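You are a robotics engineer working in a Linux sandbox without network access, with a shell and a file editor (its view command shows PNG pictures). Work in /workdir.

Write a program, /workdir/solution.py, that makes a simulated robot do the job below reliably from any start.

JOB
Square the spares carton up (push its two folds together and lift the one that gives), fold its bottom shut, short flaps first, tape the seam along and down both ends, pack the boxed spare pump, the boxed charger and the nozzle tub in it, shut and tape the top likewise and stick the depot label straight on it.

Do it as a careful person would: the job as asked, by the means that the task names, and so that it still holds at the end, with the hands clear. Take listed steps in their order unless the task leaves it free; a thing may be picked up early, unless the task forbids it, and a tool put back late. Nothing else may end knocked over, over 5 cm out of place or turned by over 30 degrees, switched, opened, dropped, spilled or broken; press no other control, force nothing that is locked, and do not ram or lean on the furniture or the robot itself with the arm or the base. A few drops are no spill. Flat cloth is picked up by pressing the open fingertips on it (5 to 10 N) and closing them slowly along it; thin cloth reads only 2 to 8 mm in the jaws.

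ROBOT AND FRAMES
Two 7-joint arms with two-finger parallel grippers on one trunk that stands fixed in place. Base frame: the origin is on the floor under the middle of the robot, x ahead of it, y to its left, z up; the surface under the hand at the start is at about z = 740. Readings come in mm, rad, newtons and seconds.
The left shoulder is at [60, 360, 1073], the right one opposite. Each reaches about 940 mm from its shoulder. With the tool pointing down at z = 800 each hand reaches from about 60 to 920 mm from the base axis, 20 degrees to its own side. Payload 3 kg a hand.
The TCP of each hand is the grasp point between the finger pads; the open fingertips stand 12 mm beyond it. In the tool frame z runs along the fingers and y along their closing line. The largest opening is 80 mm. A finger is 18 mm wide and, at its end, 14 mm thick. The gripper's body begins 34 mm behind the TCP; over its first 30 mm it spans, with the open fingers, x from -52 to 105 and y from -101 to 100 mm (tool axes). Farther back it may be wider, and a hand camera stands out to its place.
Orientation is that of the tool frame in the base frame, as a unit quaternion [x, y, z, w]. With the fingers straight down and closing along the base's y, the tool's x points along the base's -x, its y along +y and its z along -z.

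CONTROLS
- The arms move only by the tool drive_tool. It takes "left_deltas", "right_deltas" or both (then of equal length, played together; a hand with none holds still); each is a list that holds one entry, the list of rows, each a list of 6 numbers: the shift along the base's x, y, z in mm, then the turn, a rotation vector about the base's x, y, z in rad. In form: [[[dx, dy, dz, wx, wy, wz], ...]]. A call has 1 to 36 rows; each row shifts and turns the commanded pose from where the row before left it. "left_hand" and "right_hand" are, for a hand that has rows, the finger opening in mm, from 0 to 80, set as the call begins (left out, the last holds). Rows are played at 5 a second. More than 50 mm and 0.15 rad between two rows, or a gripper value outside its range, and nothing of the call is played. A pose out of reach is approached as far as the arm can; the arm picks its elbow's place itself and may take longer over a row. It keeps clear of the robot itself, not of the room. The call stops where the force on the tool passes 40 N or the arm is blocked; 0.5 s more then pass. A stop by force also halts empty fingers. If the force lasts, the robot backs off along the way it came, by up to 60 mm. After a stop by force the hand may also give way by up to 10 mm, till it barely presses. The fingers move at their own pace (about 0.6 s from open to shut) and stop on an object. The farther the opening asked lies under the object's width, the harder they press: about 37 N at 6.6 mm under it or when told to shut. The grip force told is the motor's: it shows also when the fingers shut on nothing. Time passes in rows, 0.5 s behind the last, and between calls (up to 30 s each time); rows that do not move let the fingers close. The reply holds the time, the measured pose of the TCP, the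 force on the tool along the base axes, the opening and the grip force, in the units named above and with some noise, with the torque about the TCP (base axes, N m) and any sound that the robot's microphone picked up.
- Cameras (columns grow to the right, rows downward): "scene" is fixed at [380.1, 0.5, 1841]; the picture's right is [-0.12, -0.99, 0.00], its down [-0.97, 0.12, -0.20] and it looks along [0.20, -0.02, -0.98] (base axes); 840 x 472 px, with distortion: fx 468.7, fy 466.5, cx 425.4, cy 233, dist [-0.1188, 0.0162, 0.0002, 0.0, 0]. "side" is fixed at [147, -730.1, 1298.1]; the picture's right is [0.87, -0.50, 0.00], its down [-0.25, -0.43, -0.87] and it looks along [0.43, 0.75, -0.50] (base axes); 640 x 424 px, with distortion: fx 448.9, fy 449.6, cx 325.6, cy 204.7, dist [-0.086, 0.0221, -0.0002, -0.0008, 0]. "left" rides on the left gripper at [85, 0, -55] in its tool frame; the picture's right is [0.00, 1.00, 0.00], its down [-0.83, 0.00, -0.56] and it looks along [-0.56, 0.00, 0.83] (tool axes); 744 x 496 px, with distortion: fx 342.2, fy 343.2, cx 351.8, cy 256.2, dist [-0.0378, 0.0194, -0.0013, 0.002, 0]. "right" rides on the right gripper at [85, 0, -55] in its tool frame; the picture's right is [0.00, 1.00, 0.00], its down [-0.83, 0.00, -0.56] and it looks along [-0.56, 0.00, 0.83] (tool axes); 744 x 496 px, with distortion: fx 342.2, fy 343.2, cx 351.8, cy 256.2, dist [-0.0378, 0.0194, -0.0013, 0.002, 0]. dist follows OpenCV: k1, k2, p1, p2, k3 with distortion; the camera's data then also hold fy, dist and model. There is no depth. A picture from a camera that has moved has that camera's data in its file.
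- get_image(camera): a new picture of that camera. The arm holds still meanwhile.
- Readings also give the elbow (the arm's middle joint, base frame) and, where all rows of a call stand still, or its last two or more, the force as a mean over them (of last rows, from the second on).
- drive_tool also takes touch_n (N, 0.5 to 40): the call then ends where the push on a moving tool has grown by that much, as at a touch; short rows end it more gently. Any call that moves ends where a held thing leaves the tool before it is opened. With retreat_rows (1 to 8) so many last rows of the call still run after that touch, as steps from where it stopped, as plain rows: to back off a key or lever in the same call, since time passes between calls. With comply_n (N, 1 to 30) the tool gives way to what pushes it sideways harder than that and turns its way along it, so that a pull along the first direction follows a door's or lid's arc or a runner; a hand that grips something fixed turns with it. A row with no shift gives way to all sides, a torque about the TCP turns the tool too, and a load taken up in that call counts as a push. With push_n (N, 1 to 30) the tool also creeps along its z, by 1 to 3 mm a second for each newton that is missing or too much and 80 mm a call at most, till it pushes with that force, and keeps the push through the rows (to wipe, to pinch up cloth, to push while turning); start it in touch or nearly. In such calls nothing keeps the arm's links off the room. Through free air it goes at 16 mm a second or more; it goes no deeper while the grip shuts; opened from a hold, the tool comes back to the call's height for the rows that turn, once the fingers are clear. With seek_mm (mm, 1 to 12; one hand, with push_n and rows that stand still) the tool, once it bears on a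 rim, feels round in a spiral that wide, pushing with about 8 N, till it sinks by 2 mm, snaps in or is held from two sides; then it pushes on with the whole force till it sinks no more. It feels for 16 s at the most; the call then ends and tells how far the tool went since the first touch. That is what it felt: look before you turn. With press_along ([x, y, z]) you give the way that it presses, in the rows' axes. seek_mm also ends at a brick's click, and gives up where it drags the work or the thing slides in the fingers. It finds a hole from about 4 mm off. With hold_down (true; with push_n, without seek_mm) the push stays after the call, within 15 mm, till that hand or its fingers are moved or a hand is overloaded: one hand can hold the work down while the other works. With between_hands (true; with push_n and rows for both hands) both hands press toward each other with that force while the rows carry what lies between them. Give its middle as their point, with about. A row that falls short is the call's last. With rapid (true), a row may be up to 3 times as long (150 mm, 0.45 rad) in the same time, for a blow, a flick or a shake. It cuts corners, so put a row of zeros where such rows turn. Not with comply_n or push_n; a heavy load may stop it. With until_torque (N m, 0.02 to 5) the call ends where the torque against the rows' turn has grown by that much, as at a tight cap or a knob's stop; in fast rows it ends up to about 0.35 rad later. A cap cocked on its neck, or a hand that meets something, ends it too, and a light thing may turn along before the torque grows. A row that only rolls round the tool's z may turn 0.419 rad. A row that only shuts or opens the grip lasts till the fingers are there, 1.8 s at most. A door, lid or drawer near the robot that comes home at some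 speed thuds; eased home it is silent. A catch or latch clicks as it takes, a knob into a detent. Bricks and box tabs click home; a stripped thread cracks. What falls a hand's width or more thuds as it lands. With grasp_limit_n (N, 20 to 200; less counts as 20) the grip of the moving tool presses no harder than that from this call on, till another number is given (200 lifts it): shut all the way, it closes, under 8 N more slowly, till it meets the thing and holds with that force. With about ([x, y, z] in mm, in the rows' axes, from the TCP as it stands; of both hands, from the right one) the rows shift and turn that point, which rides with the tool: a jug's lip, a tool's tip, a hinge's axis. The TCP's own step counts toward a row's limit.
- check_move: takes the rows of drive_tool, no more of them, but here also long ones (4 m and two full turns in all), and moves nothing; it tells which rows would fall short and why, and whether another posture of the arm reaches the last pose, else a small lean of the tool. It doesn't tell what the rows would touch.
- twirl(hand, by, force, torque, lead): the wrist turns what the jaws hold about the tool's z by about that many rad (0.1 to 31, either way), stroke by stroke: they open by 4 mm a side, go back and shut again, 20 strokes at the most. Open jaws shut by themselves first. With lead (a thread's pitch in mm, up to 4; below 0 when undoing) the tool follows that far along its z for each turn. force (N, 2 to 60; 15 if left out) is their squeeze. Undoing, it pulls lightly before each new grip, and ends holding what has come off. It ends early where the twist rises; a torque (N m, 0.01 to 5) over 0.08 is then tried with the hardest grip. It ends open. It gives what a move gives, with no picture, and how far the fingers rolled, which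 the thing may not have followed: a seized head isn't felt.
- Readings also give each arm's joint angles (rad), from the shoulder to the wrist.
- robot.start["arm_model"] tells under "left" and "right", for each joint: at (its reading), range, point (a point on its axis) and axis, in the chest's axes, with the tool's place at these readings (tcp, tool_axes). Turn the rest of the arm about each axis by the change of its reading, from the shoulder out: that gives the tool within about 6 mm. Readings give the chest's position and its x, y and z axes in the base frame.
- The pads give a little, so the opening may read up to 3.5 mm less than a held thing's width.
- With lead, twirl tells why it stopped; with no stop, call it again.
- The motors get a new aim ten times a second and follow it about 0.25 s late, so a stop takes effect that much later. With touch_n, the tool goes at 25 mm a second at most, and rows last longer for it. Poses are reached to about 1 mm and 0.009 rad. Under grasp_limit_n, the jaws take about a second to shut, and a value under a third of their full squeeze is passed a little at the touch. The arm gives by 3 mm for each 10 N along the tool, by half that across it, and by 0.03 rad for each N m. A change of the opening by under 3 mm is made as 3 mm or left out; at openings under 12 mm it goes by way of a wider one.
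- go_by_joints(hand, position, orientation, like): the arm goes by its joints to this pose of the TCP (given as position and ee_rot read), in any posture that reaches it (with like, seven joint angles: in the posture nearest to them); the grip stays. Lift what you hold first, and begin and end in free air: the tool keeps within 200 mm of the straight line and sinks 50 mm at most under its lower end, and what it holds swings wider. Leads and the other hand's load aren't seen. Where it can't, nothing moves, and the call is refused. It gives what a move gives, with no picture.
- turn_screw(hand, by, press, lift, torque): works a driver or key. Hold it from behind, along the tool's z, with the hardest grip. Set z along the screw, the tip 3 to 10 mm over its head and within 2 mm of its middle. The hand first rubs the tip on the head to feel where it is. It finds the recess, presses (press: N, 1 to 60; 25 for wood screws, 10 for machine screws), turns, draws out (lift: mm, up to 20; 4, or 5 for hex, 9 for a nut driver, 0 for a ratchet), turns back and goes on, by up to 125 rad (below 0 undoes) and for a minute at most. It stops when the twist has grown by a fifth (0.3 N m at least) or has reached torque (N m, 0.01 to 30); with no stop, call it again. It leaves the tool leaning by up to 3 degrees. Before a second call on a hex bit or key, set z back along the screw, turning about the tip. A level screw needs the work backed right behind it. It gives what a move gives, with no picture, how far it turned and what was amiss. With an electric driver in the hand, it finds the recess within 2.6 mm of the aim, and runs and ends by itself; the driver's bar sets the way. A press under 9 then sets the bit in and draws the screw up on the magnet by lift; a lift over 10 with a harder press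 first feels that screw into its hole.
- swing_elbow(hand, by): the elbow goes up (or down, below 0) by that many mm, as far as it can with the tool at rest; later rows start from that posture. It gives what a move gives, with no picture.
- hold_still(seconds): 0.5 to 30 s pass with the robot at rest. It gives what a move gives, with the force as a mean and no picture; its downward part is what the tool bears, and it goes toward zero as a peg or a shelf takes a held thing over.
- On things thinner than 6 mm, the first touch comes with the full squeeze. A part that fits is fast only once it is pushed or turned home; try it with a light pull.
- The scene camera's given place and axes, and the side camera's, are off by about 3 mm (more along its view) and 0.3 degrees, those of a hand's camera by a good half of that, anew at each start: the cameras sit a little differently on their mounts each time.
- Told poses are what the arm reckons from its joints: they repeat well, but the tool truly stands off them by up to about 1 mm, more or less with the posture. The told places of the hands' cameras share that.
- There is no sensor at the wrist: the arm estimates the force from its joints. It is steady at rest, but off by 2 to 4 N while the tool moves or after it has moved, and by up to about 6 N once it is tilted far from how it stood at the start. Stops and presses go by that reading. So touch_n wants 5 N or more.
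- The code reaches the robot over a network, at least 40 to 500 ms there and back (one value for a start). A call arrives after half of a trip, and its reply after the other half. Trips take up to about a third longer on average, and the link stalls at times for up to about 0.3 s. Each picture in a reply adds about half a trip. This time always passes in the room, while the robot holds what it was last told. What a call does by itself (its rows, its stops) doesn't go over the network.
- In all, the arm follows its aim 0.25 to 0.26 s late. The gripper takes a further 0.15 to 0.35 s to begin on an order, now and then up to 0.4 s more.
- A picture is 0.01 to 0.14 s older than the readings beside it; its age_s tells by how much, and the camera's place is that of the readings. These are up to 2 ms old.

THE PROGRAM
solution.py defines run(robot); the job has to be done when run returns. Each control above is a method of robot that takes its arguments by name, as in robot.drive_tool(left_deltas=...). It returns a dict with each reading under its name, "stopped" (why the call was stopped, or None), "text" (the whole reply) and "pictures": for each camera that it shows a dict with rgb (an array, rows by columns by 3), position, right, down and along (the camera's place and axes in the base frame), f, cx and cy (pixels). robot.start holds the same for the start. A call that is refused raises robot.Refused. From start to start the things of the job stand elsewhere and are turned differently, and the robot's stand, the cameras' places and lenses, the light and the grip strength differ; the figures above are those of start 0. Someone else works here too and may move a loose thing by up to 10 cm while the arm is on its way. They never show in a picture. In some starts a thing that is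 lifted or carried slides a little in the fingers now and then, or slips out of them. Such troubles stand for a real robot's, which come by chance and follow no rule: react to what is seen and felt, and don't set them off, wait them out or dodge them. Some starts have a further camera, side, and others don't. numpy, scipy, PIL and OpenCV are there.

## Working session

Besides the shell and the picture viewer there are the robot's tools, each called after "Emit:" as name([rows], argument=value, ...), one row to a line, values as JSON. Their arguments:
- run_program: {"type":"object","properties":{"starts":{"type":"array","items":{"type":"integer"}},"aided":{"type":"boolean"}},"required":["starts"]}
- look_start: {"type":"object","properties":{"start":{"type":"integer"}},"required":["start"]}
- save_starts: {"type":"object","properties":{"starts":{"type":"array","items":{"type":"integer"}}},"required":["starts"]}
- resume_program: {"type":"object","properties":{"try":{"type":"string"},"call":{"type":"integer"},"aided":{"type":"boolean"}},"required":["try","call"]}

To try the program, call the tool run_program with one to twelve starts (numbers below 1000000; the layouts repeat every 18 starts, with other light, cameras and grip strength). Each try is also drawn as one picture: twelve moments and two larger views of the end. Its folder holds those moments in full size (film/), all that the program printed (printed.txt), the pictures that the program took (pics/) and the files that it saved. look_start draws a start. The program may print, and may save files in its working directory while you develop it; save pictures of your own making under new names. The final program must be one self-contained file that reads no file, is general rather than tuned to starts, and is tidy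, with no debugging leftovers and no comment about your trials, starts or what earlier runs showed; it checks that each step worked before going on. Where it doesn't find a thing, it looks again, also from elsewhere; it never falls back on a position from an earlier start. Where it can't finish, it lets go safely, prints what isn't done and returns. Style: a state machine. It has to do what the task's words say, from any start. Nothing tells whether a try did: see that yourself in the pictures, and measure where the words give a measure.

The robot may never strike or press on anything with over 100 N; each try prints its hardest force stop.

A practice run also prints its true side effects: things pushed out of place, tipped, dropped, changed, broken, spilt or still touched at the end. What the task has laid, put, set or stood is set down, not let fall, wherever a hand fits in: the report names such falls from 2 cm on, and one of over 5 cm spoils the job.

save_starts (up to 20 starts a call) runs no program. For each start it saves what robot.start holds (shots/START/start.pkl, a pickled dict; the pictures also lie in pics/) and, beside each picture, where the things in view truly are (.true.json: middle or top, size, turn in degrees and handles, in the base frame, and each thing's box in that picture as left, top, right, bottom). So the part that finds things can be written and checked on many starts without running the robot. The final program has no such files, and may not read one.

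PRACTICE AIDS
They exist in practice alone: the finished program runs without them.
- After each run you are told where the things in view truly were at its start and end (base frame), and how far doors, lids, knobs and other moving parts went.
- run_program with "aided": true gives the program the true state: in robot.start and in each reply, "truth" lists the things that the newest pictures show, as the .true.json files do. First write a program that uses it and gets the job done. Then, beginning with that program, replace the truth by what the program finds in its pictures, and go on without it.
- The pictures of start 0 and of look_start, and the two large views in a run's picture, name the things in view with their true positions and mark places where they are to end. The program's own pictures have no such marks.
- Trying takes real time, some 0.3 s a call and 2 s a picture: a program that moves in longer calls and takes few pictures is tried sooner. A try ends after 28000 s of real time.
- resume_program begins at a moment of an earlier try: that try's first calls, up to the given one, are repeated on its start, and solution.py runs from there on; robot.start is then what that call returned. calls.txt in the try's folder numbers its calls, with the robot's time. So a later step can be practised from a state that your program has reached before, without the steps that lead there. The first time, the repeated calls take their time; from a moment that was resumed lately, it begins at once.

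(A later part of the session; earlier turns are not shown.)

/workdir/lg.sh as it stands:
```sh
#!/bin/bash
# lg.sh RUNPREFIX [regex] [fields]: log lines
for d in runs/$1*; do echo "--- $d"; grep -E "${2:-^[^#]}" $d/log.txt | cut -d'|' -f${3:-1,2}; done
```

View /workdir/tmp/m.png

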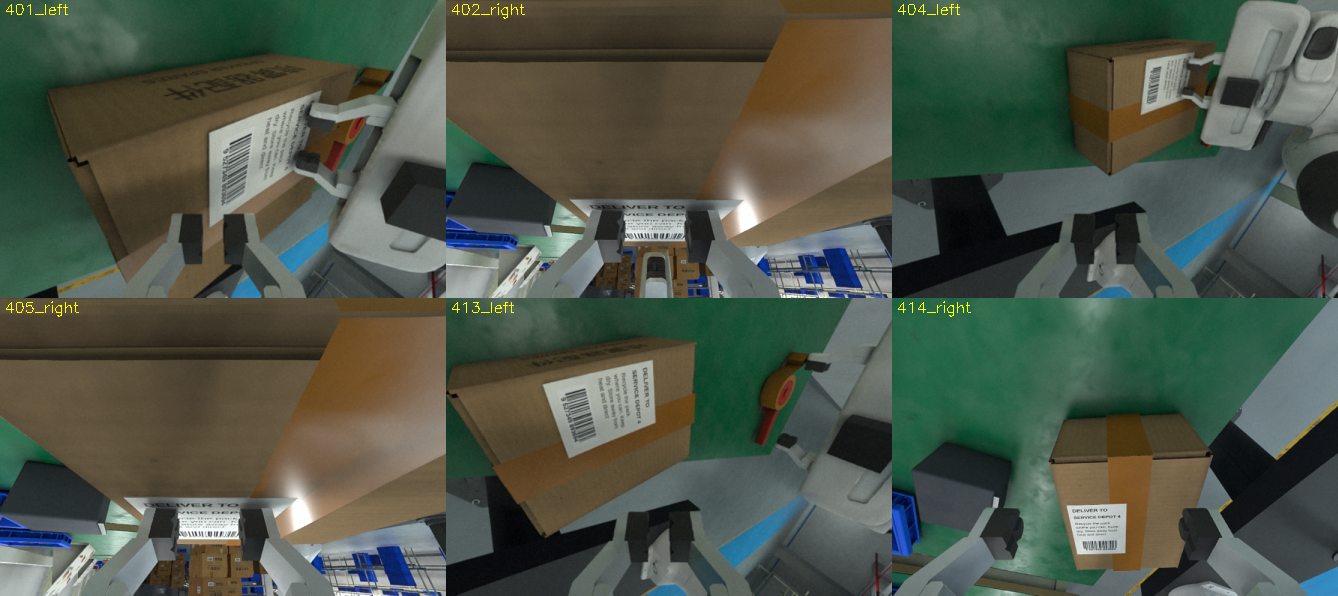

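Emit:
run_program(starts=[45,46,48,49,50,51,52,53], aided=true)

```text
start 45: the program ran to its end; ended at 947 s after 358 calls; force stops 0; side effects: none; picture: runs/069_start45/film.png
truly, at the start (base frame, mm): spares carton middle [580.0, -140.0, 742.0], turned -94.0 degrees; boxed spare pump middle [470.0, 118.0, 763.0], turned 96.0 degrees; spares carton inside top [535.0, -137.0, 828.0], turned -94.0 degrees; boxed charger middle [584.0, 188.0, 759.0], turned 29.0 degrees; nozzle tub middle [836.0, -208.0, 759.0], turned 76.0 degrees; depot label middle [704.0, 158.0, 815.0], turned -112.0 degrees; spares carton back wall middle [568.0, -310.0, 752.0], turned to 178.0 degrees (shut 90.0, open 0.0); spares carton back bottom flap middle [474.0, -303.0, 752.0], turned to 0.0 degrees (shut 90.0, open 0.0); label feeder middle [729.0, 148.0, 777.0], turned -112.0 degrees; spares carton front bottom flap middle [486.0, -134.0, 742.0], turned to 0.0 degrees (shut 90.0, open 0.0); spares carton left wall middle [582.0, -105.0, 749.0], turned to 2.0 degrees (shut 90.0, open 0.0); spares carton right wall middle [565.0, -345.0, 745.0], turned to 2.0 degrees (shut 90.0, open 0.0); spares carton right bottom flap middle [476.0, -338.0, 745.0], turned to -0.0 degrees (shut 90.0, open 0.0); spares carton left bottom flap middle [493.0, -99.0, 749.0], turned to 0.0 degrees (shut 90.0, open 0.0); spares carton back top flap middle [662.0, -316.0, 752.0], turned to 0.0 degrees (shut 90.0, open 0.0); spares carton front top flap middle [674.0, -147.0, 742.0], turned to 0.0 degrees (shut 90.0, open 0.0)
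truly, at the end (base frame, mm): spares carton middle [617.0, -157.0, 792.0], turned -68.0 degrees; boxed spare pump middle [584.0, -267.0, 770.0], turned -163.0 degrees; spares carton inside top [536.0, -189.0, 748.0], turned -68.0 degrees; boxed charger middle [521.0, -109.0, 766.0], turned -152.0 degrees; nozzle tub middle [557.0, -188.0, 762.0], turned 100.0 degrees; depot label middle [578.0, -178.0, 845.0], turned -159.0 degrees; spares carton left top flap middle [507.0, -116.0, 839.0], turned to 89.9 degrees (shut 90.0, open 0.0); spares carton left wall middle [491.0, -76.0, 792.0], turned to 89.8 degrees (shut 90.0, open 0.0); spares carton right top flap middle [565.0, -262.0, 839.0], turned to 89.9 degrees (shut 90.0, open 0.0); spares carton right wall middle [581.0, -303.0, 792.0], turned to 89.8 degrees (shut 90.0, open 0.0); red tape gun middle [648.0, -567.0, 769.0], turned 3.0 degrees; spares carton front top flap middle [577.0, -173.0, 843.0], turned to 90.2 degrees (shut 90.0, open 0.0); spares carton back top flap middle [496.0, -206.0, 843.0], turned to 90.2 degrees (shut 90.0, open 0.0); spares carton left bottom flap middle [507.0, -116.0, 745.0], turned to 89.7 degrees (shut 90.0, open 0.0); spares carton right bottom flap middle [565.0, -262.0, 745.0], turned to 89.7 degrees (shut 90.0, open 0.0); spares carton back wall middle [456.0, -222.0, 792.0], turned to 90.2 degrees (shut 90.0, open 0.0)
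truly, parts that move: spares carton back wall turns from 90 (shut) to 0 (open) degrees: 178 at the start, 50.5 to 178 on the way, 90.2 at the end; spares carton back bottom flap turns from 90 (shut) to 0 (open) degrees: 0 at the start, -2.8 to 90.3 on the way, 90 at the end; spares carton front bottom flap turns from 90 (shut) to 0 (open) degrees: 0 at the start, 0 to 90.3 on the way, 90 at the end; spares carton left wall turns from 90 (shut) to 0 (open) degrees: 2 at the start, 2 to 129.5 on the way, 89.8 at the end; spares carton right wall turns from 90 (shut) to 0 (open) degrees: 2 at the start, 2 to 129.5 on the way, 89.8 at the end; spares carton right bottom flap turns from 90 (shut) to 0 (open) degrees: -0 at the start, -0 to 101 on the way, 89.7 at the end; spares carton left bottom flap turns from 90 (shut) to 0 (open) degrees: 0 at the start, 0 to 102.6 on the way, 89.7 at the end; spares carton back top flap turns from 90 (shut) to 0 (open) degrees: 0 at the start, 0 to 90.3 on the way, 90.2 at the end

start 46: the program ran to its end; ended at 662 s after 302 calls; force stops 0; side effects: none; picture: runs/069_start46/film.png
truly, at the start (base frame, mm): spares carton middle [673.0, -68.0, 742.0], turned -89.0 degrees; boxed spare pump middle [656.0, 326.0, 763.0], turned -80.0 degrees; spares carton inside top [629.0, -69.0, 828.0], turned -89.0 degrees; boxed charger middle [548.0, 338.0, 759.0], turned 9.0 degrees; nozzle tub middle [837.0, -241.0, 759.0], turned -174.0 degrees; depot label middle [659.0, 138.0, 815.0], turned -85.0 degrees; spares carton back bottom flap middle [583.0, -240.0, 752.0], turned to 0.0 degrees (shut 90.0, open 0.0); spares carton back wall middle [677.0, -238.0, 752.0], turned to 178.0 degrees (shut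 90.0, open 0.0); spares carton right bottom flap middle [588.0, -275.0, 745.0], turned to -0.0 degrees (shut 90.0, open 0.0); label feeder middle [685.0, 140.0, 777.0], turned -85.0 degrees; spares carton right wall middle [677.0, -273.0, 745.0], turned to 2.0 degrees (shut 90.0, open 0.0); spares carton back top flap middle [771.0, -236.0, 752.0], turned to 0.0 degrees (shut 90.0, open 0.0); spares carton front bottom flap middle [579.0, -70.0, 742.0], turned to 0.0 degrees (shut 90.0, open 0.0); spares carton right top flap middle [767.0, -271.0, 745.0], turned to -0.0 degrees (shut 90.0, open 0.0); spares carton left bottom flap middle [582.0, -35.0, 749.0], turned to 0.0 degrees (shut 90.0, open 0.0); spares carton left wall middle [672.0, -33.0, 749.0], turned to 2.0 degrees (shut 90.0, open 0.0)
truly, at the end (base frame, mm): spares carton middle [630.0, -156.0, 792.0], turned -81.0 degrees; boxed spare pump middle [659.0, 327.0, 763.0], turned -78.0 degrees; spares carton inside top [544.0, -170.0, 748.0], turned -81.0 degrees; boxed charger middle [548.0, 338.0, 759.0], turned 9.0 degrees; nozzle tub middle [812.0, -242.0, 759.0], turned -174.0 degrees; depot label middle [659.0, 138.0, 815.0], turned -85.0 degrees; spares carton right top flap middle [564.0, -290.0, 882.0], turned to -0.0 degrees (shut 90.0, open 0.0); spares carton back top flap middle [459.0, -185.0, 886.0], turned to 1.3 degrees (shut 90.0, open 0.0); spares carton right wall middle [564.0, -290.0, 792.0], turned to 89.7 degrees (shut 90.0, open 0.0); spares carton front top flap middle [630.0, -155.0, 886.0], turned to -0.2 degrees (shut 90.0, open 0.0); red tape gun middle [641.0, -538.0, 769.0], turned 28.0 degrees; spares carton back wall middle [459.0, -185.0, 792.0], turned to 90.3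 degrees (shut 90.0, open 0.0); spares carton right bottom flap middle [557.0, -248.0, 746.0], turned to 89.9 degrees (shut 90.0, open 0.0)
truly, parts that move: spares carton back bottom flap turns from 90 (shut) to 0 (open) degrees: 0 at the start, -2.4 to 90.3 on the way, 90.1 at the end; spares carton back wall turns from 90 (shut) to 0 (open) degrees: 178 at the start, 50.1 to 178 on the way, 90.3 at the end; spares carton right bottom flap turns from 90 (shut) to 0 (open) degrees: -0 at the start, -0 to 100.7 on the way, 89.9 at the end; spares carton right wall turns from 90 (shut) to 0 (open) degrees: 2 at the start, 2 to 129.9 on the way, 89.7 at the end; spares carton back top flap turns from 90 (shut) to 0 (open) degrees: 0 at the start, 0 to 3.7 on the way, 1.3 at the end; spares carton front bottom flap turns from 90 (shut) to 0 (open) degrees: 0 at the start, 0 to 90.3 on the way, 90.1 at the end; spares carton right top flap turns from 90 (shut) to 0 (open) degrees: -0 at the start, -0 to -0 on the way, -0 at the end; spares carton left bottom flap turns from 90 (shut) to 0 (open) degrees: 0 at the start, 0 to 101.1 on the way, 89.9 at the end
Trouble in PACK: the carton has moved
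Trouble in PACK: the carton has moved
Trouble in PACK: the carton has moved
Trouble in PACK: the carton has moved
Not done: pack the pump, pack the charger, pack the tub, fold the top, tape the top, stick the label on

start 48: the program ran to its end; ended at 1148 s after 504 calls; force stops 0; side effects: none; picture: runs/069_start48/film.png
truly, at the start (base frame, mm): spares carton middle [664.0, -154.0, 742.0], turned -92.0 degrees; boxed spare pump middle [531.0, 89.0, 763.0], turned -53.0 degrees; spares carton inside top [619.0, -152.0, 828.0], turned -92.0 degrees; boxed charger middle [663.0, 155.0, 759.0], turned 98.0 degrees; nozzle tub middle [847.0, -250.0, 759.0], turned 65.0 degrees; depot label middle [772.0, 83.0, 815.0], turned -95.0 degrees; spares carton back bottom flap middle [564.0, -320.0, 752.0], turned to 0.0 degrees (shut 90.0, open 0.0); spares carton right bottom flap middle [567.0, -356.0, 745.0], turned to -0.0 degrees (shut 90.0, open 0.0); spares carton back wall middle [658.0, -324.0, 752.0], turned to 178.0 degrees (shut 90.0, open 0.0); spares carton right wall middle [657.0, -359.0, 745.0], turned to 2.0 degrees (shut 90.0, open 0.0); spares carton back top flap middle [752.0, -327.0, 752.0], turned to 0.0 degrees (shut 90.0, open 0.0); spares carton front bottom flap middle [570.0, -151.0, 742.0], turned to 0.0 degrees (shut 90.0, open 0.0); spares carton right top flap middle [747.0, -362.0, 745.0], turned to -0.0 degrees (shut 90.0, open 0.0); spares carton left bottom flap middle [575.0, -116.0, 749.0], turned to 0.0 degrees (shut 90.0, open 0.0); label feeder middle [797.0, 80.0, 777.0], turned -95.0 degrees; spares carton left wall middle [665.0, -119.0, 749.0], turned to 2.0 degrees (shut 90.0, open 0.0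)
truly, at the end (base frame, mm): spares carton middle [638.0, -150.0, 792.0], turned -68.0 degrees; boxed spare pump middle [606.0, -259.0, 770.0], turned 18.0 degrees; spares carton inside top [557.0, -182.0, 748.0], turned -68.0 degrees; boxed charger middle [531.0, -98.0, 766.0], turned 30.0 degrees; nozzle tub middle [576.0, -177.0, 762.0], turned 88.0 degrees; depot label middle [600.0, -171.0, 845.0], turned -159.0 degrees; spares carton left top flap middle [529.0, -109.0, 839.0], turned to 89.9 degrees (shut 90.0, open 0.0); spares carton right top flap middle [586.0, -256.0, 839.0], turned to 89.9 degrees (shut 90.0, open 0.0); spares carton left wall middle [513.0, -69.0, 792.0], turned to 89.2 degrees (shut 90.0, open 0.0); spares carton right wall middle [602.0, -296.0, 792.0], turned to 89.2 degrees (shut 90.0, open 0.0); red tape gun middle [716.0, -520.0, 769.0], turned 5.0 degrees; spares carton front top flap middle [598.0, -166.0, 843.0], turned to 90.2 degrees (shut 90.0, open 0.0); spares carton back top flap middle [517.0, -200.0, 843.0], turned to 90.2 degrees (shut 90.0, open 0.0); spares carton left bottom flap middle [529.0, -109.0, 745.0], turned to 89.7 degrees (shut 90.0, open 0.0); spares carton right bottom flap middle [586.0, -256.0, 745.0], turned to 89.7 degrees (shut 90.0, open 0.0); spares carton back wall middle [477.0, -216.0, 792.0], turned to 90.8 degrees (shut 90.0, open 0.0)
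truly, parts that move: spares carton back bottom flap turns from 90 (shut) to 0 (open) degrees: 0 at the start, -2.9 to 90.3 on the way, 90 at the end; spares carton right bottom flap turns from 90 (shut) to 0 (open) degrees: -0 at the start, -0 to 100.5 on the way, 89.7 at the end; spares carton back wall turns from 90 (shut) to 0 (open) degrees: 178 at the start, 49.9 to 178 on the way, 90.8 at the end; spares carton right wall turns from 90 (shut) to 0 (open) degrees: 2 at the start, 2 to 130.1 on the way, 89.2 at the end; spares carton back top flap turns from 90 (shut) to 0 (open) degrees: 0 at the start, -0.1 to 90.3 on the way, 90.2 at the end; spares carton front bottom flap turns from 90 (shut) to 0 (open) degrees: 0 at the start, 0 to 90.3 on the way, 90 at the end; spares carton right top flap turns from 90 (shut) to 0 (open) degrees: -0 at the start, -0.3 to 100.3 on the way, 89.9 at the end; spares carton left bottom flap turns from 90 (shut) to 0 (open) degrees: 0 at the start, 0 to 100.6 on the way, 89.7 at the end
Trouble in PACK: the charger slipped out of the left hand
Trouble in PACK: the charger is not seen in the carton
Trouble in PACK: the fingers missed the tub
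Trouble in TAKE_GUN: the gun slipped out of the right hand
Trouble in CHECK_TAPE: no strip runs along the seam and down both ends yet

start 49: the program ran to its end; ended at 964 s after 425 calls; force stops 0; side effects: none; picture: runs/069_start49/film.png
truly, at the start (base frame, mm): spares carton middle [603.0, -125.0, 742.0], turned -55.0 degrees; boxed spare pump middle [465.0, 84.0, 763.0], turned -88.0 degrees; spares carton inside top [566.0, -151.0, 828.0], turned -55.0 degrees; boxed charger middle [709.0, 176.0, 759.0], turned 41.0 degrees; nozzle tub middle [808.0, -62.0, 759.0], turned 94.0 degrees; depot label middle [818.0, 116.0, 815.0], turned -80.0 degrees; spares carton left bottom flap middle [509.0, -148.0, 749.0], turned to 0.0 degrees (shut 90.0, open 0.0); spares carton front bottom flap middle [526.0, -179.0, 742.0], turned to 0.0 degrees (shut 90.0, open 0.0); spares carton left wall middle [583.0, -97.0, 749.0], turned to 2.0 degrees (shut 90.0, open 0.0); spares carton back bottom flap middle [623.0, -318.0, 752.0], turned to 0.0 degrees (shut 90.0, open 0.0); spares carton left top flap middle [657.0, -45.0, 749.0], turned to 0.0 degrees (shut 90.0, open 0.0); spares carton back wall middle [700.0, -265.0, 752.0], turned to 178.0 degrees (shut 90.0, open 0.0); spares carton front top flap middle [680.0, -72.0, 742.0], turned to 0.0 degrees (shut 90.0, open 0.0); spares carton right bottom flap middle [646.0, -345.0, 745.0], turned to -0.0 degrees (shut 90.0, open 0.0); spares carton right wall middle [720.0, -294.0, 745.0], turned to 2.0 degrees (shut 90.0, open 0.0); spares carton back top flap middle [777.0, -211.0, 752.0], turned to 0.0 degrees (shut 90.0, open 0.0)
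truly, at the end (base frame, mm): spares carton middle [638.0, -139.0, 792.0], turned -68.0 degrees; boxed spare pump middle [608.0, -252.0, 770.0], turned 22.0 degrees; spares carton inside top [558.0, -171.0, 748.0], turned -68.0 degrees; boxed charger middle [532.0, -107.0, 766.0], turned -152.0 degrees; nozzle tub middle [573.0, -166.0, 762.0], turned -23.0 degrees; depot label middle [818.0, 116.0, 815.0], turned -80.0 degrees; spares carton right top flap middle [587.0, -244.0, 839.0], turned to 90.0 degrees (shut 90.0, open 0.0); spares carton back top flap middle [518.0, -188.0, 843.0], turned to 90.2 degrees (shut 90.0, open 0.0); spares carton right wall middle [603.0, -284.0, 792.0], turned to 89.9 degrees (shut 90.0, open 0.0); spares carton back wall middle [477.0, -204.0, 792.0], turned to 90.1 degrees (shut 90.0, open 0.0); red tape gun middle [680.0, -514.0, 769.0], turned 12.0 degrees; spares carton front top flap middle [598.0, -155.0, 843.0], turned to 90.2 degrees (shut 90.0, open 0.0)
truly, parts that move: spares carton left bottom flap turns from 90 (shut) to 0 (open) degrees: 0 at the start, 0 to 101.5 on the way, 89.7 at the end; spares carton front bottom flap turns from 90 (shut) to 0 (open) degrees: 0 at the start, 0 to 90.3 on the way, 90 at the end; spares carton left wall turns from 90 (shut) to 0 (open) degrees: 2 at the start, 2 to 132.4 on the way, 89.9 at the end; spares carton back bottom flap turns from 90 (shut) to 0 (open) degrees: 0 at the start, -2 to 90.3 on the way, 90 at the end; spares carton left top flap turns from 90 (shut) to 0 (open) degrees: 0 at the start, 0 to 101.7 on the way, 90 at the end; spares carton back wall turns from 90 (shut) to 0 (open) degrees: 178 at the start, 47.6 to 178 on the way, 90.1 at the end;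 spares carton front top flap turns from 90 (shut) to 0 (open) degrees: 0 at the start, -3.5 to 90.3 on the way, 90.2 at the end; spares carton right bottom flap turns from 90 (shut) to 0 (open) degrees: -0 at the start, -0.1 to 99.8 on the way, 89.7 at the end
Trouble in ARRANGE: the flat carton did not follow the fingers
Trouble in PACK: the left hand fell short by 27 mm
Trouble in TAKE_LABEL: go_by_joints was refused: it found no way there; nothing moved
Trouble in TAKE_LABEL: go_by_joints was refused: it found no way there; nothing moved
Trouble in TAKE_LABEL: go_by_joints was refused: it found no way there; nothing moved
Trouble in TAKE_LABEL: go_by_joints was refused: it found no way there; nothing moved
Not done: stick the label on

start 50: the program ran to its end; ended at 497 s after 262 calls; force stops 0; side effects: sc gun on the floor; picture: runs/069_start50/film.png
truly, at the start (base frame, mm): spares carton middle [560.0, -165.0, 742.0], turned -90.0 degrees; boxed spare pump middle [515.0, 214.0, 763.0], turned 6.0 degrees; spares carton inside top [515.0, -165.0, 828.0], turned -90.0 degrees; boxed charger middle [455.0, 34.0, 759.0], turned 98.0 degrees; nozzle tub middle [796.0, -187.0, 759.0], turned -113.0 degrees; depot label middle [690.0, 85.0, 815.0], turned -90.0 degrees; spares carton back bottom flap middle [466.0, -335.0, 752.0], turned to 0.0 degrees (shut 90.0, open 0.0); spares carton back wall middle [560.0, -335.0, 752.0], turned to 178.0 degrees (shut 90.0, open 0.0); spares carton right bottom flap middle [470.0, -370.0, 745.0], turned to -0.0 degrees (shut 90.0, open 0.0); spares carton right wall middle [560.0, -370.0, 745.0], turned to 2.0 degrees (shut 90.0, open 0.0); spares carton front bottom flap middle [466.0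, -165.0, 742.0], turned to 0.0 degrees (shut 90.0, open 0.0); label feeder middle [716.0, 85.0, 777.0], turned -90.0 degrees; spares carton back top flap middle [654.0, -335.0, 752.0], turned to 0.0 degrees (shut 90.0, open 0.0); spares carton left bottom flap middle [470.0, -130.0, 749.0], turned to 0.0 degrees (shut 90.0, open 0.0); spares carton left wall middle [560.0, -130.0, 749.0], turned to 2.0 degrees (shut 90.0, open 0.0); spares carton right top flap middle [650.0, -370.0, 745.0], turned to -0.0 degrees (shut 90.0, open 0.0)
truly, at the end (base frame, mm): spares carton middle [439.0, -228.0, 876.0], turned -90.0 degrees; boxed spare pump middle [515.0, 214.0, 763.0], turned 6.0 degrees; spares carton inside top [526.0, -228.0, 921.0], turned -90.0 degrees; boxed charger middle [455.0, 34.0, 759.0], turned 98.0 degrees; nozzle tub middle [772.0, -188.0, 759.0], turned -113.0 degrees; depot label middle [690.0, 85.0, 815.0], turned -90.0 degrees; spares carton right bottom flap middle [527.0, -307.0, 925.0], turned to 87.1 degrees (shut 90.0, open 0.0); spares carton right wall middle [527.0, -350.0, 876.0], turned to 89.7 degrees (shut 90.0, open 0.0); spares carton front bottom flap middle [472.0, -228.0, 955.0], turned to 49.5 degrees (shut 90.0, open 0.0); spares carton back bottom flap middle [583.0, -228.0, 958.0], turned to 44.8 degrees (shut 90.0, open 0.0); spares carton back wall middle [613.0, -228.0, 876.0], turned to 90.3 degrees (shut 90.0, open 0.0); spares carton right top flap middle [526.0, -350.0, 787.0], turned to -0.0 degrees (shut 90.0, open 0.0); spares carton left bottom flap middle [526.0, -149.0, 925.0], turned to 87.4 degrees (shut 90.0, open 0.0); spares carton front top flap middle [441.0, -228.0, 783.0], turned to 1.4 degrees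 (shut 90.0, open 0.0); spares carton left wall middle [526.0, -106.0, 876.0], turned to 89.7 degrees (shut 90.0, open 0.0); spares carton back top flap middle [612.0, -228.0, 783.0], turned to 1.8 degrees (shut 90.0, open 0.0)
truly, parts that move: spares carton back bottom flap turns from 90 (shut) to 0 (open) degrees: 0 at the start, -2.1 to 90 on the way, 44.8 at the end; spares carton back wall turns from 90 (shut) to 0 (open) degrees: 178 at the start, 50.3 to 178 on the way, 90.3 at the end; spares carton right bottom flap turns from 90 (shut) to 0 (open) degrees: -0 at the start, -0 to 98.7 on the way, 87.1 at the end; spares carton right wall turns from 90 (shut) to 0 (open) degrees: 2 at the start, 2 to 129.7 on the way, 89.7 at the end; spares carton front bottom flap turns from 90 (shut) to 0 (open) degrees: 0 at the start, 0 to 90.3 on the way, 49.5 at the end; spares carton back top flap turns from 90 (shut) to 0 (open) degrees: 0 at the start, 0 to 2.9 on the way, 1.8 at the end; spares carton left bottom flap turns from 90 (shut) to 0 (open) degrees: 0 at the start, 0 to 101.3 on the way, 87.4 at the end; spares carton left wall turns from 90 (shut) to 0 (open) degrees: 2 at the start, 2 to 129.7 on the way, 89.7 at the end
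Trouble in TAKE_GUN: the gun slipped out of the right hand
Trouble in CHECK_TAPE: no strip runs along the seam and down both ends yet
Trouble in TAKE_GUN: the gun slipped out of the right hand
Trouble in RECOVER: the gun is nowhere to be seen
Trouble in RECOVER: the gun is nowhere to be seen
Trouble in RECOVER: the gun is nowhere to be seen
Trouble in RECOVER: the gun is nowhere to be seen
Not done: tape the bottom, turn the carton over, pack the pump, pack the charger, pack the tub, fold the top, tape the top, stick the label on

start 51: the program ran to its end; ended at 857 s after 426 calls; force stops 1, the hardest at 53 N; side effects: none; picture: runs/069_start51/film.png
truly, at the start (base frame, mm): spares carton middle [617.0, -126.0, 742.0], turned -68.0 degrees; boxed spare pump middle [564.0, 96.0, 763.0], turned 160.0 degrees; spares carton inside top [575.0, -143.0, 828.0], turned -68.0 degrees; boxed charger middle [722.0, 159.0, 759.0], turned 67.0 degrees; nozzle tub middle [864.0, 17.0, 759.0], turned -11.0 degrees; depot label middle [823.0, 128.0, 815.0], turned -81.0 degrees; spares carton back bottom flap middle [595.0, -319.0, 752.0], turned to 0.0 degrees (shut 90.0, open 0.0); spares carton right bottom flap middle [612.0, -350.0, 745.0], turned to -0.0 degrees (shut 90.0, open 0.0); spares carton back wall middle [681.0, -283.0, 752.0], turned to 178.0 degrees (shut 90.0, open 0.0); spares carton right wall middle [695.0, -315.0, 745.0], turned to 2.0 degrees (shut 90.0, open 0.0); spares carton front bottom flap middle [530.0, -162.0, 742.0], turned to 0.0 degrees (shut 90.0, open 0.0); spares carton left bottom flap middle [520.0, -128.0, 749.0], turned to 0.0 degrees (shut 90.0, open 0.0); spares carton back top flap middle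 [768.0, -247.0, 752.0], turned to 0.0 degrees (shut 90.0, open 0.0); spares carton right top flap middle [778.0, -281.0, 745.0], turned to -0.0 degrees (shut 90.0, open 0.0); spares carton left wall middle [603.0, -93.0, 749.0], turned to 2.0 degrees (shut 90.0, open 0.0); red tape gun middle [697.0, -520.0, 769.0], turned 33.0 degrees
truly, at the end (base frame, mm): spares carton middle [669.0, -198.0, 792.0], turned -90.0 degrees; boxed spare pump middle [600.0, -287.0, 770.0], turned 175.0 degrees; spares carton inside top [582.0, -198.0, 748.0], turned -90.0 degrees; boxed charger middle [725.0, 158.0, 759.0], turned 68.0 degrees; nozzle tub middle [790.0, -159.0, 759.0], turned -11.0 degrees; depot label middle [781.0, 125.0, 793.0], turned -81.0 degrees; spares carton right top flap middle [582.0, -320.0, 882.0], turned to 0.2 degrees (shut 90.0, open 0.0); spares carton back top flap middle [496.0, -199.0, 886.0], turned to 1.3 degrees (shut 90.0, open 0.0); spares carton right wall middle [582.0, -320.0, 792.0], turned to 89.8 degrees (shut 90.0, open 0.0); spares carton front top flap middle [668.0, -198.0, 886.0], turned to 0.5 degrees (shut 90.0, open 0.0); spares carton back wall middle [495.0, -199.0, 792.0], turned to 90.2 degrees (shut 90.0, open 0.0); red tape gun middle [699.0, -519.0, 769.0], turned 35.0 degrees; spares carton right bottom flap middle [582.0, -277.0, 746.0], turned to 89.8 degrees (shut 90.0, open 0.0)
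truly, parts that move: spares carton back bottom flap turns from 90 (shut) to 0 (open) degrees: 0 at the start, -2.5 to 90.3 on the way, 90.1 at the end; spares carton right bottom flap turns from 90 (shut) to 0 (open) degrees: -0 at the start, -0 to 99.8 on the way, 89.8 at the end; spares carton back wall turns from 90 (shut) to 0 (open) degrees: 178 at the start, 50.6 to 178 on the way, 90.2 at the end; spares carton right wall turns from 90 (shut) to 0 (open) degrees: 2 at the start, 2 to 129.4 on the way, 89.8 at the end; spares carton front bottom flap turns from 90 (shut) to 0 (open) degrees: 0 at the start, 0 to 90.3 on the way, 90.1 at the end; spares carton left bottom flap turns from 90 (shut) to 0 (open) degrees: 0 at the start, 0 to 99.2 on the way, 89.8 at the end; spares carton back top flap turns from 90 (shut) to 0 (open) degrees: 0 at the start, 0 to 4 on the way, 1.3 at the end; spares carton right top flap turns from 90 (shut) to 0 (open) degrees: -0 at the start, -0 to 0.2 on the way, 0.2 at the end
Trouble in TAPE: the right hand fell short by 17 mm
Trouble in CHECK_TAPE: no strip runs along the seam and down both ends yet
Trouble in RETURN_GUN: the gun slipped out of the right hand
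Trouble in PACK: stopped in row 9 (left hand): the force on the tool passed its limit at 53 N (the readings are from after the stop); the commanded pose is now the measured one
Trouble in PACK: the left hand fell short by 11 mm
Trouble in REPACK: go_by_joints was refused: it found no way there; nothing moved
Trouble in REPACK: go_by_joints was refused: it found no way there; nothing moved
Trouble in REPACK: go_by_joints was refused: it found no way there; nothing moved
Trouble in REPACK: go_by_joints was refused: it found no way there; nothing moved
Not done: pack the charger, pack the tub, fold the top, tape the top, stick the label on

start 52: the program ran to its end; ended at 814 s after 346 calls; force stops 0; side effects: none; picture: runs/069_start52/film.png
truly, at the start (base frame, mm): spares carton middle [610.0, -107.0, 742.0], turned -84.0 degrees; boxed spare pump middle [620.0, 175.0, 763.0], turned -1.0 degrees; spares carton inside top [566.0, -111.0, 828.0], turned -84.0 degrees; boxed charger middle [563.0, 286.0, 759.0], turned -125.0 degrees; nozzle tub middle [803.0, -146.0, 759.0], turned 87.0 degrees; depot label middle [767.0, 147.0, 815.0], turned -79.0 degrees; spares carton front bottom flap middle [517.0, -116.0, 742.0], turned to 0.0 degrees (shut 90.0, open 0.0); spares carton left bottom flap middle [517.0, -81.0, 749.0], turned to 0.0 degrees (shut 90.0, open 0.0); spares carton back bottom flap middle [533.0, -285.0, 752.0], turned to 0.0 degrees (shut 90.0, open 0.0); spares carton left wall middle [606.0, -72.0, 749.0], turned to 2.0 degrees (shut 90.0, open 0.0); spares carton back wall middle [627.0, -276.0, 752.0], turned to 178.0 degrees (shut 90.0, open 0.0); spares carton right bottom flap middle [541.0, -319.0,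 745.0], turned to -0.0 degrees (shut 90.0, open 0.0); spares carton front top flap middle [703.0, -97.0, 742.0], turned to 0.0 degrees (shut 90.0, open 0.0); spares carton left top flap middle [696.0, -63.0, 749.0], turned to 0.0 degrees (shut 90.0, open 0.0); spares carton back top flap middle [720.0, -266.0, 752.0], turned to 0.0 degrees (shut 90.0, open 0.0); spares carton right top flap middle [720.0, -302.0, 745.0], turned to -0.0 degrees (shut 90.0, open 0.0)
truly, at the end (base frame, mm): spares carton middle [638.0, -139.0, 792.0], turned -68.0 degrees; boxed spare pump middle [611.0, -251.0, 770.0], turned 22.0 degrees; spares carton inside top [558.0, -171.0, 748.0], turned -68.0 degrees; boxed charger middle [540.0, -83.0, 766.0], turned -155.0 degrees; nozzle tub middle [577.0, -168.0, 762.0], turned -11.0 degrees; depot label middle [599.0, -159.0, 845.0], turned -158.0 degrees; spares carton left top flap middle [529.0, -99.0, 839.0], turned to 89.9 degrees (shut 90.0, open 0.0); spares carton right top flap middle [587.0, -245.0, 839.0], turned to 89.9 degrees (shut 90.0, open 0.0); spares carton left wall middle [513.0, -58.0, 792.0], turned to 89.9 degrees (shut 90.0, open 0.0); red tape gun middle [696.0, -468.0, 769.0], turned -12.0 degrees; spares carton right wall middle [603.0, -285.0, 792.0], turned to 89.9 degrees (shut 90.0, open 0.0); spares carton front top flap middle [598.0, -155.0, 843.0], turned to 90.2 degrees (shut 90.0, open 0.0); spares carton back top flap middle [517.0, -188.0, 843.0], turned to 90.2 degrees (shut 90.0, open 0.0); spares carton left bottom flap middle [529.0, -99.0, 745.0], turned to 89.7 degrees (shut 90.0, open 0.0); spares carton right bottom flap middle [587.0, -245.0, 745.0], turned to 89.7 degrees (shut 90.0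, open 0.0); spares carton back wall middle [477.0, -204.0, 792.0], turned to 90.1 degrees (shut 90.0, open 0.0)
truly, parts that move: spares carton front bottom flap turns from 90 (shut) to 0 (open) degrees: 0 at the start, 0 to 90.3 on the way, 90 at the end; spares carton left bottom flap turns from 90 (shut) to 0 (open) degrees: 0 at the start, 0 to 101.7 on the way, 89.7 at the end; spares carton back bottom flap turns from 90 (shut) to 0 (open) degrees: 0 at the start, -2 to 90.3 on the way, 90 at the end; spares carton left wall turns from 90 (shut) to 0 (open) degrees: 2 at the start, 2 to 130.6 on the way, 89.9 at the end; spares carton back wall turns from 90 (shut) to 0 (open) degrees: 178 at the start, 49.4 to 178 on the way, 90.1 at the end; spares carton right bottom flap turns from 90 (shut) to 0 (open) degrees: -0 at the start, -0 to 100.1 on the way, 89.7 at the end; spares carton front top flap turns from 90 (shut) to 0 (open) degrees: 0 at the start, -3.6 to 90.3 on the way, 90.2 at the end; spares carton left top flap turns from 90 (shut) to 0 (open) degrees: 0 at the start, 0 to 100.3 on the way, 89.9 at the end

start 53: the program ran to its end; ended at 881 s after 369 calls; force stops 0; side effects: none; picture: runs/069_start53/film.png
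truly, at the start (base frame, mm): spares carton middle [654.0, -130.0, 742.0], turned -66.0 degrees; boxed spare pump middle [505.0, 96.0, 763.0], turned -56.0 degrees; spares carton inside top [613.0, -148.0, 828.0], turned -66.0 degrees; boxed charger middle [563.0, 239.0, 759.0], turned 66.0 degrees; nozzle tub middle [878.0, -17.0, 759.0], turned 66.0 degrees; depot label middle [746.0, 140.0, 815.0], turned -115.0 degrees; spares carton back bottom flap middle [637.0, -323.0, 752.0], turned to 0.0 degrees (shut 90.0, open 0.0); spares carton back wall middle [723.0, -285.0, 752.0], turned to 178.0 degrees (shut 90.0, open 0.0); spares carton front bottom flap middle [568.0, -168.0, 742.0], turned to 0.0 degrees (shut 90.0, open 0.0); spares carton left bottom flap middle [558.0, -134.0, 749.0], turned to 0.0 degrees (shut 90.0, open 0.0); spares carton left wall middle [640.0, -98.0, 749.0], turned to 2.0 degrees (shut 90.0, open 0.0); spares carton right bottom flap middle [655.0, -354.0, 745.0], turned to -0.0 degrees (shut 90.0, open 0.0); spares carton right wall middle [737.0, -318.0, 745.0], turned to 2.0 degrees (shut 90.0, open 0.0); spares carton back top flap middle [809.0, -247.0, 752.0], turned to 0.0 degrees (shut 90.0, open 0.0); spares carton front top flap middle [740.0, -92.0, 742.0], turned to 0.0 degrees (shut 90.0, open 0.0); spares carton left top flap middle [722.0, -62.0, 749.0], turned to 0.0 degrees (shut 90.0, open 0.0)
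truly, at the end (base frame, mm): spares carton middle [644.0, -139.0, 792.0], turned -69.0 degrees; boxed spare pump middle [612.0, -248.0, 770.0], turned 17.0 degrees; spares carton inside top [563.0, -170.0, 748.0], turned -69.0 degrees; boxed charger middle [548.0, -82.0, 766.0], turned 26.0 degrees; nozzle tub middle [582.0, -164.0, 762.0], turned -35.0 degrees; depot label middle [606.0, -155.0, 845.0], turned -159.0 degrees; spares carton left top flap middle [536.0, -97.0, 839.0], turned to 89.9 degrees (shut 90.0, open 0.0); spares carton right top flap middle [591.0, -245.0, 839.0], turned to 89.9 degrees (shut 90.0, open 0.0); spares carton left wall middle [520.0, -57.0, 792.0], turned to 89.1 degrees (shut 90.0, open 0.0); spares carton right wall middle [607.0, -285.0, 792.0], turned to 89.1 degrees (shut 90.0, open 0.0); red tape gun middle [785.0, -485.0, 769.0], turned 37.0 degrees; spares carton front top flap middle [604.0, -154.0, 843.0], turned to 90.2 degrees (shut 90.0, open 0.0); spares carton back top flap middle [523.0, -187.0, 843.0], turned to 90.2 degrees (shut 90.0, open 0.0); spares carton left bottom flap middle [536.0, -97.0, 745.0], turned to 89.7 degrees (shut 90.0, open 0.0); spares carton right bottom flap middle [591.0, -245.0, 745.0], turned to 89.7 degrees (shut 90.0, open 0.0); spares carton back wall middle [483.0, -203.0, 792.0], turned to 90.9 degrees (shut 90.0, open 0.0)
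truly, parts that move: spares carton back bottom flap turns from 90 (shut) to 0 (open) degrees: 0 at the start, -2.6 to 90.3 on the way, 90 at the end; spares carton back wall turns from 90 (shut) to 0 (open) degrees: 178 at the start, 49.6 to 178 on the way, 90.9 at the end; spares carton front bottom flap turns from 90 (shut) to 0 (open) degrees: 0 at the start, 0 to 90.3 on the way, 90 at the end; spares carton left bottom flap turns from 90 (shut) to 0 (open) degrees: 0 at the start, 0 to 101 on the way, 89.7 at the end; spares carton left wall turns from 90 (shut) to 0 (open) degrees: 2 at the start, 2 to 130.4 on the way, 89.1 at the end; spares carton right bottom flap turns from 90 (shut) to 0 (open) degrees: -0 at the start, -0 to 100.2 on the way, 89.7 at the end; spares carton right wall turns from 90 (shut) to 0 (open) degrees: 2 at the start, 2 to 130.4 on the way, 89.1 at the end; spares carton back top flap turns from 90 (shut) to 0 (open) degrees: 0 at the start, 0 to 90.3 on the way, 90.2 at the end
Trouble in ARRANGE: the flat carton did not follow the fingers
```

```bash
cd /workdir; ./lg.sh 069_start46 'fit_standing|TROUBLE|==' | sed -n '/pack/,$p' | head -12; ./lg.sh 069_start48 '.' 1,4 | sed -n '/slipped out of the left/,/== .* fold/p' | grep -vE "sight_standing|park|clear_hands|raise_hand|overviews" | sed -E 's/ R\([^|]*//' | cut -c1-190 | head -70
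```

```text
== 15 pack call 168 grip 0.0
  > fit_standing carton None ('(630,-156,792)', -81.0, 90) 0.4s
!TROUBLE pack the carton has moved
== 16 recover call 179 grip 0.0
  > fit_standing carton S(546.4,-172.9,-80.4) [-2.2  0.9  1.1] ('(630,-156,792)', -81.0, 90) 0.3s
== 17 repack call 194 grip 0.1
  > fit_standing carton S(546.4,-172.7,-80.5) [-2.1  0.9  1.1] ('(630,-156,792)', -81.0, 90) 0.3s
== 18 place call 206 grip 0.1
== 19 pack call 206 grip 0.1
  > fit_standing carton None ('(630,-156,792)', -81.0, 90) 0.5s
!TROUBLE pack the carton has moved
== 20 recover call 217 grip 0.1
!TROUBLE pack the charger slipped out of the left hand
== 18 recover call 198 grip 0.0
#208 509s recover:7 L(495,450,1134) f(2,1,-2) w79.9| pump(579,-289,770) y5 t0 charger(629,23,759) y133 t0 tub(821,-250,759) y65 t0 label(772,83,815) y-95 t0 gun(714,-519,769) y4 t0
  > fit_standing carton S(550.3,-205.4,-80.7) [-2.5  1.1  1.4] ('(634,-189,792)', -81.0, 90) 0.3s
== 19 repack call 213 grip 0.0
#215 522s repack:4 L(567,-203,1000) f(1,2,0) w79.9| pump(579,-289,770) y5 t0 charger(629,23,759) y133 t0 tub(821,-250,759) y65 t0 label(772,83,815) y-95 t0
  > find_inside carton None ('(634,-189,792)', -81.0, 90) 0.0s
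  > find_thing charger None ('(629,23,759)', 133.0, 0) 5.1s
  > find_thing charger S(628.7,21.0,-47.0) ('(629,23,759)', 133.0, 0) 2.7s
  > fit_standing carton S(550.3,-205.6,-80.7) [-2.5  1.1  1.3] ('(634,-189,792)', -81.0, 90) 0.4s
== 20 place call 229 grip 0.1
  > plan_standing  S(530.0,-245.0,-90.0) 1.3s
#230 551s place:5 L(527,-58,819) f(3,0,1) w64.1| pump(579,-289,770) y5 t0 charger(629,23,759) y133 t0 tub(821,-250,759) y65 t0 label(772,83,815) y-95 t0
#231 553s place:8 L(530,-69,819) f(-3,16,4) w64.1| pump(579,-291,770) y4 t0 charger(629,23,759) y133 t0 tub(821,-250,759) y65 t0 label(772,83,815) y-95 t0
#232 555s place:10 L(533,-107,824) f(2,15,-2) w64.1| pump(545,-335,777) y-5 t0 charger(629,23,759) y133 t0 tub(821,-250,759) y65 t0 label(772,83,815) y-95 t0
#233 558s place:13 L(531,-98,819) f(3,0,-1) w64.1| pump(544,-334,770) y-5 t0 charger(629,23,759) y133 t0 tub(821,-250,759) y65 t0 label(772,83,815) y-95 t0
#234 561s place:14 L(530,-27,989) f(2,0,-1) w64.1| pump(544,-334,770) y-5 t0 charger(629,23,759) y133 t0 tub(821,-250,759) y65 t0 label(772,83,815) y-95 t0 gun(714,-519,769) y4 t0
  > fit_standing carton S(530.2,-247.2,-90.4) [-2.5  1.2  1.4] ('(615,-245,792)', -91.0, 90) 0.5s
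== 21 pack call 239 grip 0.1
#241 573s hover:3 L(494,450,1134) f(0,1,-2) w79.9| pump(544,-334,770) y-5 t0 charger(629,23,759) y133 t0 tub(821,-250,759) y65 t0 label(772,83,815) y-95 t0
#242 575s hover:5 L(494,449,1134) f(0,1,-2) w79.9| pump(544,-334,770) y-5 t0 charger(629,23,759) y133 t0 tub(821,-250,759) y65 t0 label(772,83,815) y-95 t0
  > find_thing charger S(630.1,21.7,-47.5) ('(629,23,759)', 133.0, 0) 0.9s
#244 578s pack:9 L(494,449,1134) f(1,1,-2) w79.9| pump(544,-334,770) y-5 t0 charger(629,23,759) y133 t0 tub(821,-250,759) y65 t0 label(772,83,815) y-95 t0
#245 581s pack:10 L(494,449,1134) f(1,1,-2) w79.9| pump(544,-334,770) y-5 t0 charger(629,23,759) y133 t0 tub(821,-250,759) y65 t0 label(772,83,815) y-95 t0
#246 582s pack:10 L(494,449,1134) f(1,1,-2) w79.9| pump(544,-334,770) y-5 t0 charger(629,23,759) y133 t0 tub(821,-250,759) y65 t0 label(772,83,815) y-95 t0
#247 585s pack:15 L(494,449,1134) f(1,1,-2) w79.9| pump(544,-334,770) y-5 t0 charger(628,23,972) y133 t0 tub(821,-250,759) y65 t0 label(772,83,815) y-95 t0
#248 592s pack:16 L(494,449,1134) f(1,2,-2) w79.9| pump(544,-334,770) y-5 t0 charger(540,-249,983) y0 t0 tub(821,-250,759) y65 t0 label(772,83,815) y-95 t0
  > fit_standing carton S(529.5,-245.5,-90.5) [-0.3  1.3 39.9] ('(615,-245,792)', -91.0, 90) 0.4s
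#250 596s set_down:4 L(494,449,1134) f(2,2,-2) w79.9| pump(544,-334,770) y-5 t0 charger(540,-248,791) y-1 t0 tub(821,-250,759) y65 t0 label(772,83,815) y-95 t0
#251 597s set_down:5 L(494,449,1134) f(2,2,-2) w79.9| pump(544,-334,770) y-5 t0 charger(540,-226,778) y-1 t6 tub(821,-250,759) y65 t0 label(772,83,815) y-95 t0
#252 598s set_down:6 L(494,449,1134) f(2,2,-2) w79.9| pump(544,-334,770) y-5 t0 charger(541,-227,767) y-1 t6 tub(821,-250,759) y65 t0 label(772,83,815) y-95 t0
#253 600s stow:5 L(494,449,1134) f(2,2,-2) w79.9| pump(544,-334,770) y-5 t0 charger(540,-227,765) y-1 t5 tub(821,-250,759) y65 t0 label(772,83,815) y-95 t0
#254 601s stow:5 L(494,449,1134) f(2,2,-2) w79.9| pump(544,-334,770) y-5 t0 charger(540,-227,765) y-1 t5 tub(821,-250,759) y65 t0 label(772,83,815) y-95 t0
#255 602s stow:6 L(494,449,1134) f(3,2,-2) w79.9| pump(544,-334,770) y-5 t0 charger(540,-227,765) y-1 t5 tub(821,-250,759) y65 t0 label(772,83,815) y-95 t0
#256 604s stow:8 L(494,449,1134) f(2,2,-2) w79.9| pump(544,-334,770) y-5 t0 charger(540,-227,765) y-1 t5 tub(821,-250,759) y65 t0 label(772,83,815) y-95 t0
#257 608s stow:9 L(494,449,1134) f(3,1,-2) w79.9| pump(544,-334,770) y-5 t0 charger(538,-196,766) y2 t0 tub(821,-250,759) y65 t0 label(772,83,815) y-95 t0
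#258 609s stow:12 L(494,450,1134) f(3,1,-2) w79.9| pump(544,-334,770) y-5 t0 charger(537,-181,766) y6 t0 tub(821,-250,759) y65 t0 label(772,83,815) y-95 t0
#259 610s stow:12 L(494,450,1134) f(3,1,-2) w79.9| pump(544,-334,770) y-5 t0 charger(536,-168,766) y7 t0 tub(821,-250,759) y65 t0 label(772,83,815) y-95 t0
#260 611s stow:12 L(494,450,1134) f(3,1,-2) w79.9| pump(544,-334,770) y-5 t0 charger(536,-157,766) y8 t0 tub(821,-250,759) y65 t0 label(772,83,815) y-95 t0
#261 614s stow:13 L(494,450,1134) f(2,1,-2) w79.9| pump(544,-334,770) y-5 t0 charger(536,-157,766) y8 t0 tub(821,-250,759) y65 t0 label(772,83,815) y-95 t0
  > find_inside carton None ('(616,-245,792)', -91.0, 90) 0.0s
!TROUBLE pack the charger is not seen in the carton
== 22 recover call 262 grip 0.0
#272 626s recover:7 L(494,450,1134) f(2,1,-2) w79.9| pump(544,-334,770) y-5 t0 charger(536,-157,766) y8 t0 tub(821,-250,759) y65 t0 label(772,83,815) y-95 t0 gun(714,-519,769) y4 t0
  > fit_standing carton S(529.8,-246.4,-90.5) [-2.6  1.2  1. ] ('(616,-245,792)', -91.0, 90) 0.3s
== 23 repack call 277 grip 0.1
#279 640s repack:4 L(545,-245,1000) f(2,0,-2) w79.9| pump(544,-334,770) y-5 t0 charger(536,-157,766) y8 t0 tub(821,-250,759) y65 t0 label(772,83,815) y-95 t0
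  > find_inside carton S(-88.2,4.8,100.0) ('(616,-245,792)', -91.0, 90) 0.0s
  > fit_standing carton S(529.9,-247.1,-90.5) [-2.7  1.2  1. ] ('(616,-245,792)', -91.0, 90) 0.4s
== 24 place call 285 grip 0.0
  > plan_standing  S(529.9,-247.1,-90.5) 1.2s
== 25 pack call 285 grip 0.0
#287 658s hover:3 L(494,450,1134) f(1,1,-3) w79.9| pump(544,-334,770) y-5 t0 charger(536,-157,766) y8 t0 tub(821,-250,759) y65 t0 label(772,83,815) y-95 t0 gun(714,-519,769) y4 t0
#288 659s hover:5 L(494,449,1134) f(0,1,-3) w79.9| pump(544,-334,770) y-5 t0 charger(536,-157,766) y8 t0 tub(821,-250,759) y65 t0 label(772,83,815) y-95 t0 gun(714,-519,769) y4 t0
  > find_thing tub S(822.6,-251.2,0.0) ('(821,-250,759)', 65.0, 0) 0.0s
#290 662s pack:9 L(494,449,1134) f(1,1,-3) w79.9| pump(544,-334,770) y-5 t0 charger(536,-157,766) y8 t0 tub(758,-193,759) y66 t0 label(772,83,815) y-95 t0 gun(714,-519,769) y4 t0
#291 665s pack:10 L(494,449,1134) f(1,1,-3) w79.9| pump(544,-334,770) y-5 t0 charger(536,-157,766) y8 t0 tub(758,-193,759) y66 t0 label(772,83,815) y-95 t0 gun(714,-519,769) y4 t0
#292 666s pack:10 L(494,449,1134) f(1,1,-3) w79.9| pump(544,-334,770) y-5 t0 charger(536,-157,766) y8 t0 tub(758,-193,759) y66 t0 label(772,83,815) y-95 t0 gun(714,-519,769) y4 t0
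!TROUBLE pack the fingers missed the tub
== 26 recover call 292 grip 22.2
#300 679s recover:7 L(494,450,1134) f(1,0,-1) w79.9| pump(544,-334,770) y-5 t0 charger(536,-157,766) y8 t0 tub(758,-193,759) y66 t0 label(772,83,815) y-95 t0 gun(714,-519,769) y4 t0
  > fit_standing carton S(529.6,-246.8,-90.4) [-2.8  1.6  0.8] ('(616,-245,792)', -91.0, 90) 0.3s
== 27 place call 305 grip 0.1
  > plan_standing  S(529.6,-246.8,-90.4) 1.1s
== 28 pack call 305 grip 0.1
#307 696s hover:3 L(494,451,1134) f(1,2,-1) w79.9| pump(544,-334,770) y-5 t0 charger(536,-157,766) y8 t0 tub(758,-193,759) y66 t0 label(772,83,815) y-95 t0 gun(714,-519,769) y4 t0
#308 697s hover:5 L(494,450,1135) f(1,2,0) w79.9| pump(544,-334,770) y-5 t0 charger(536,-157,766) y8 t0 tub(758,-193,759) y66 t0 label(772,83,815) y-95 t0 gun(714,-519,769) y4 t0
  > find_thing tub S(760.3,-194.2,0.0) ('(758,-193,759)', 66.0, 0) 0.0s
#312 704s hover:3 L(494,450,1134) f(1,2,-1) w79.9| pump(544,-334,770) y-5 t0 charger(536,-157,766) y8 t0 tub(758,-193,759) y66 t0 label(772,83,815) y-95 t0
#313 705s hover:5 L(494,450,1134) f(0,2,-1) w79.9| pump(544,-334,770) y-5 t0 charger(536,-157,766) y8 t0 tub(758,-193,759) y66 t0 label(772,83,815) y-95 t0
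```

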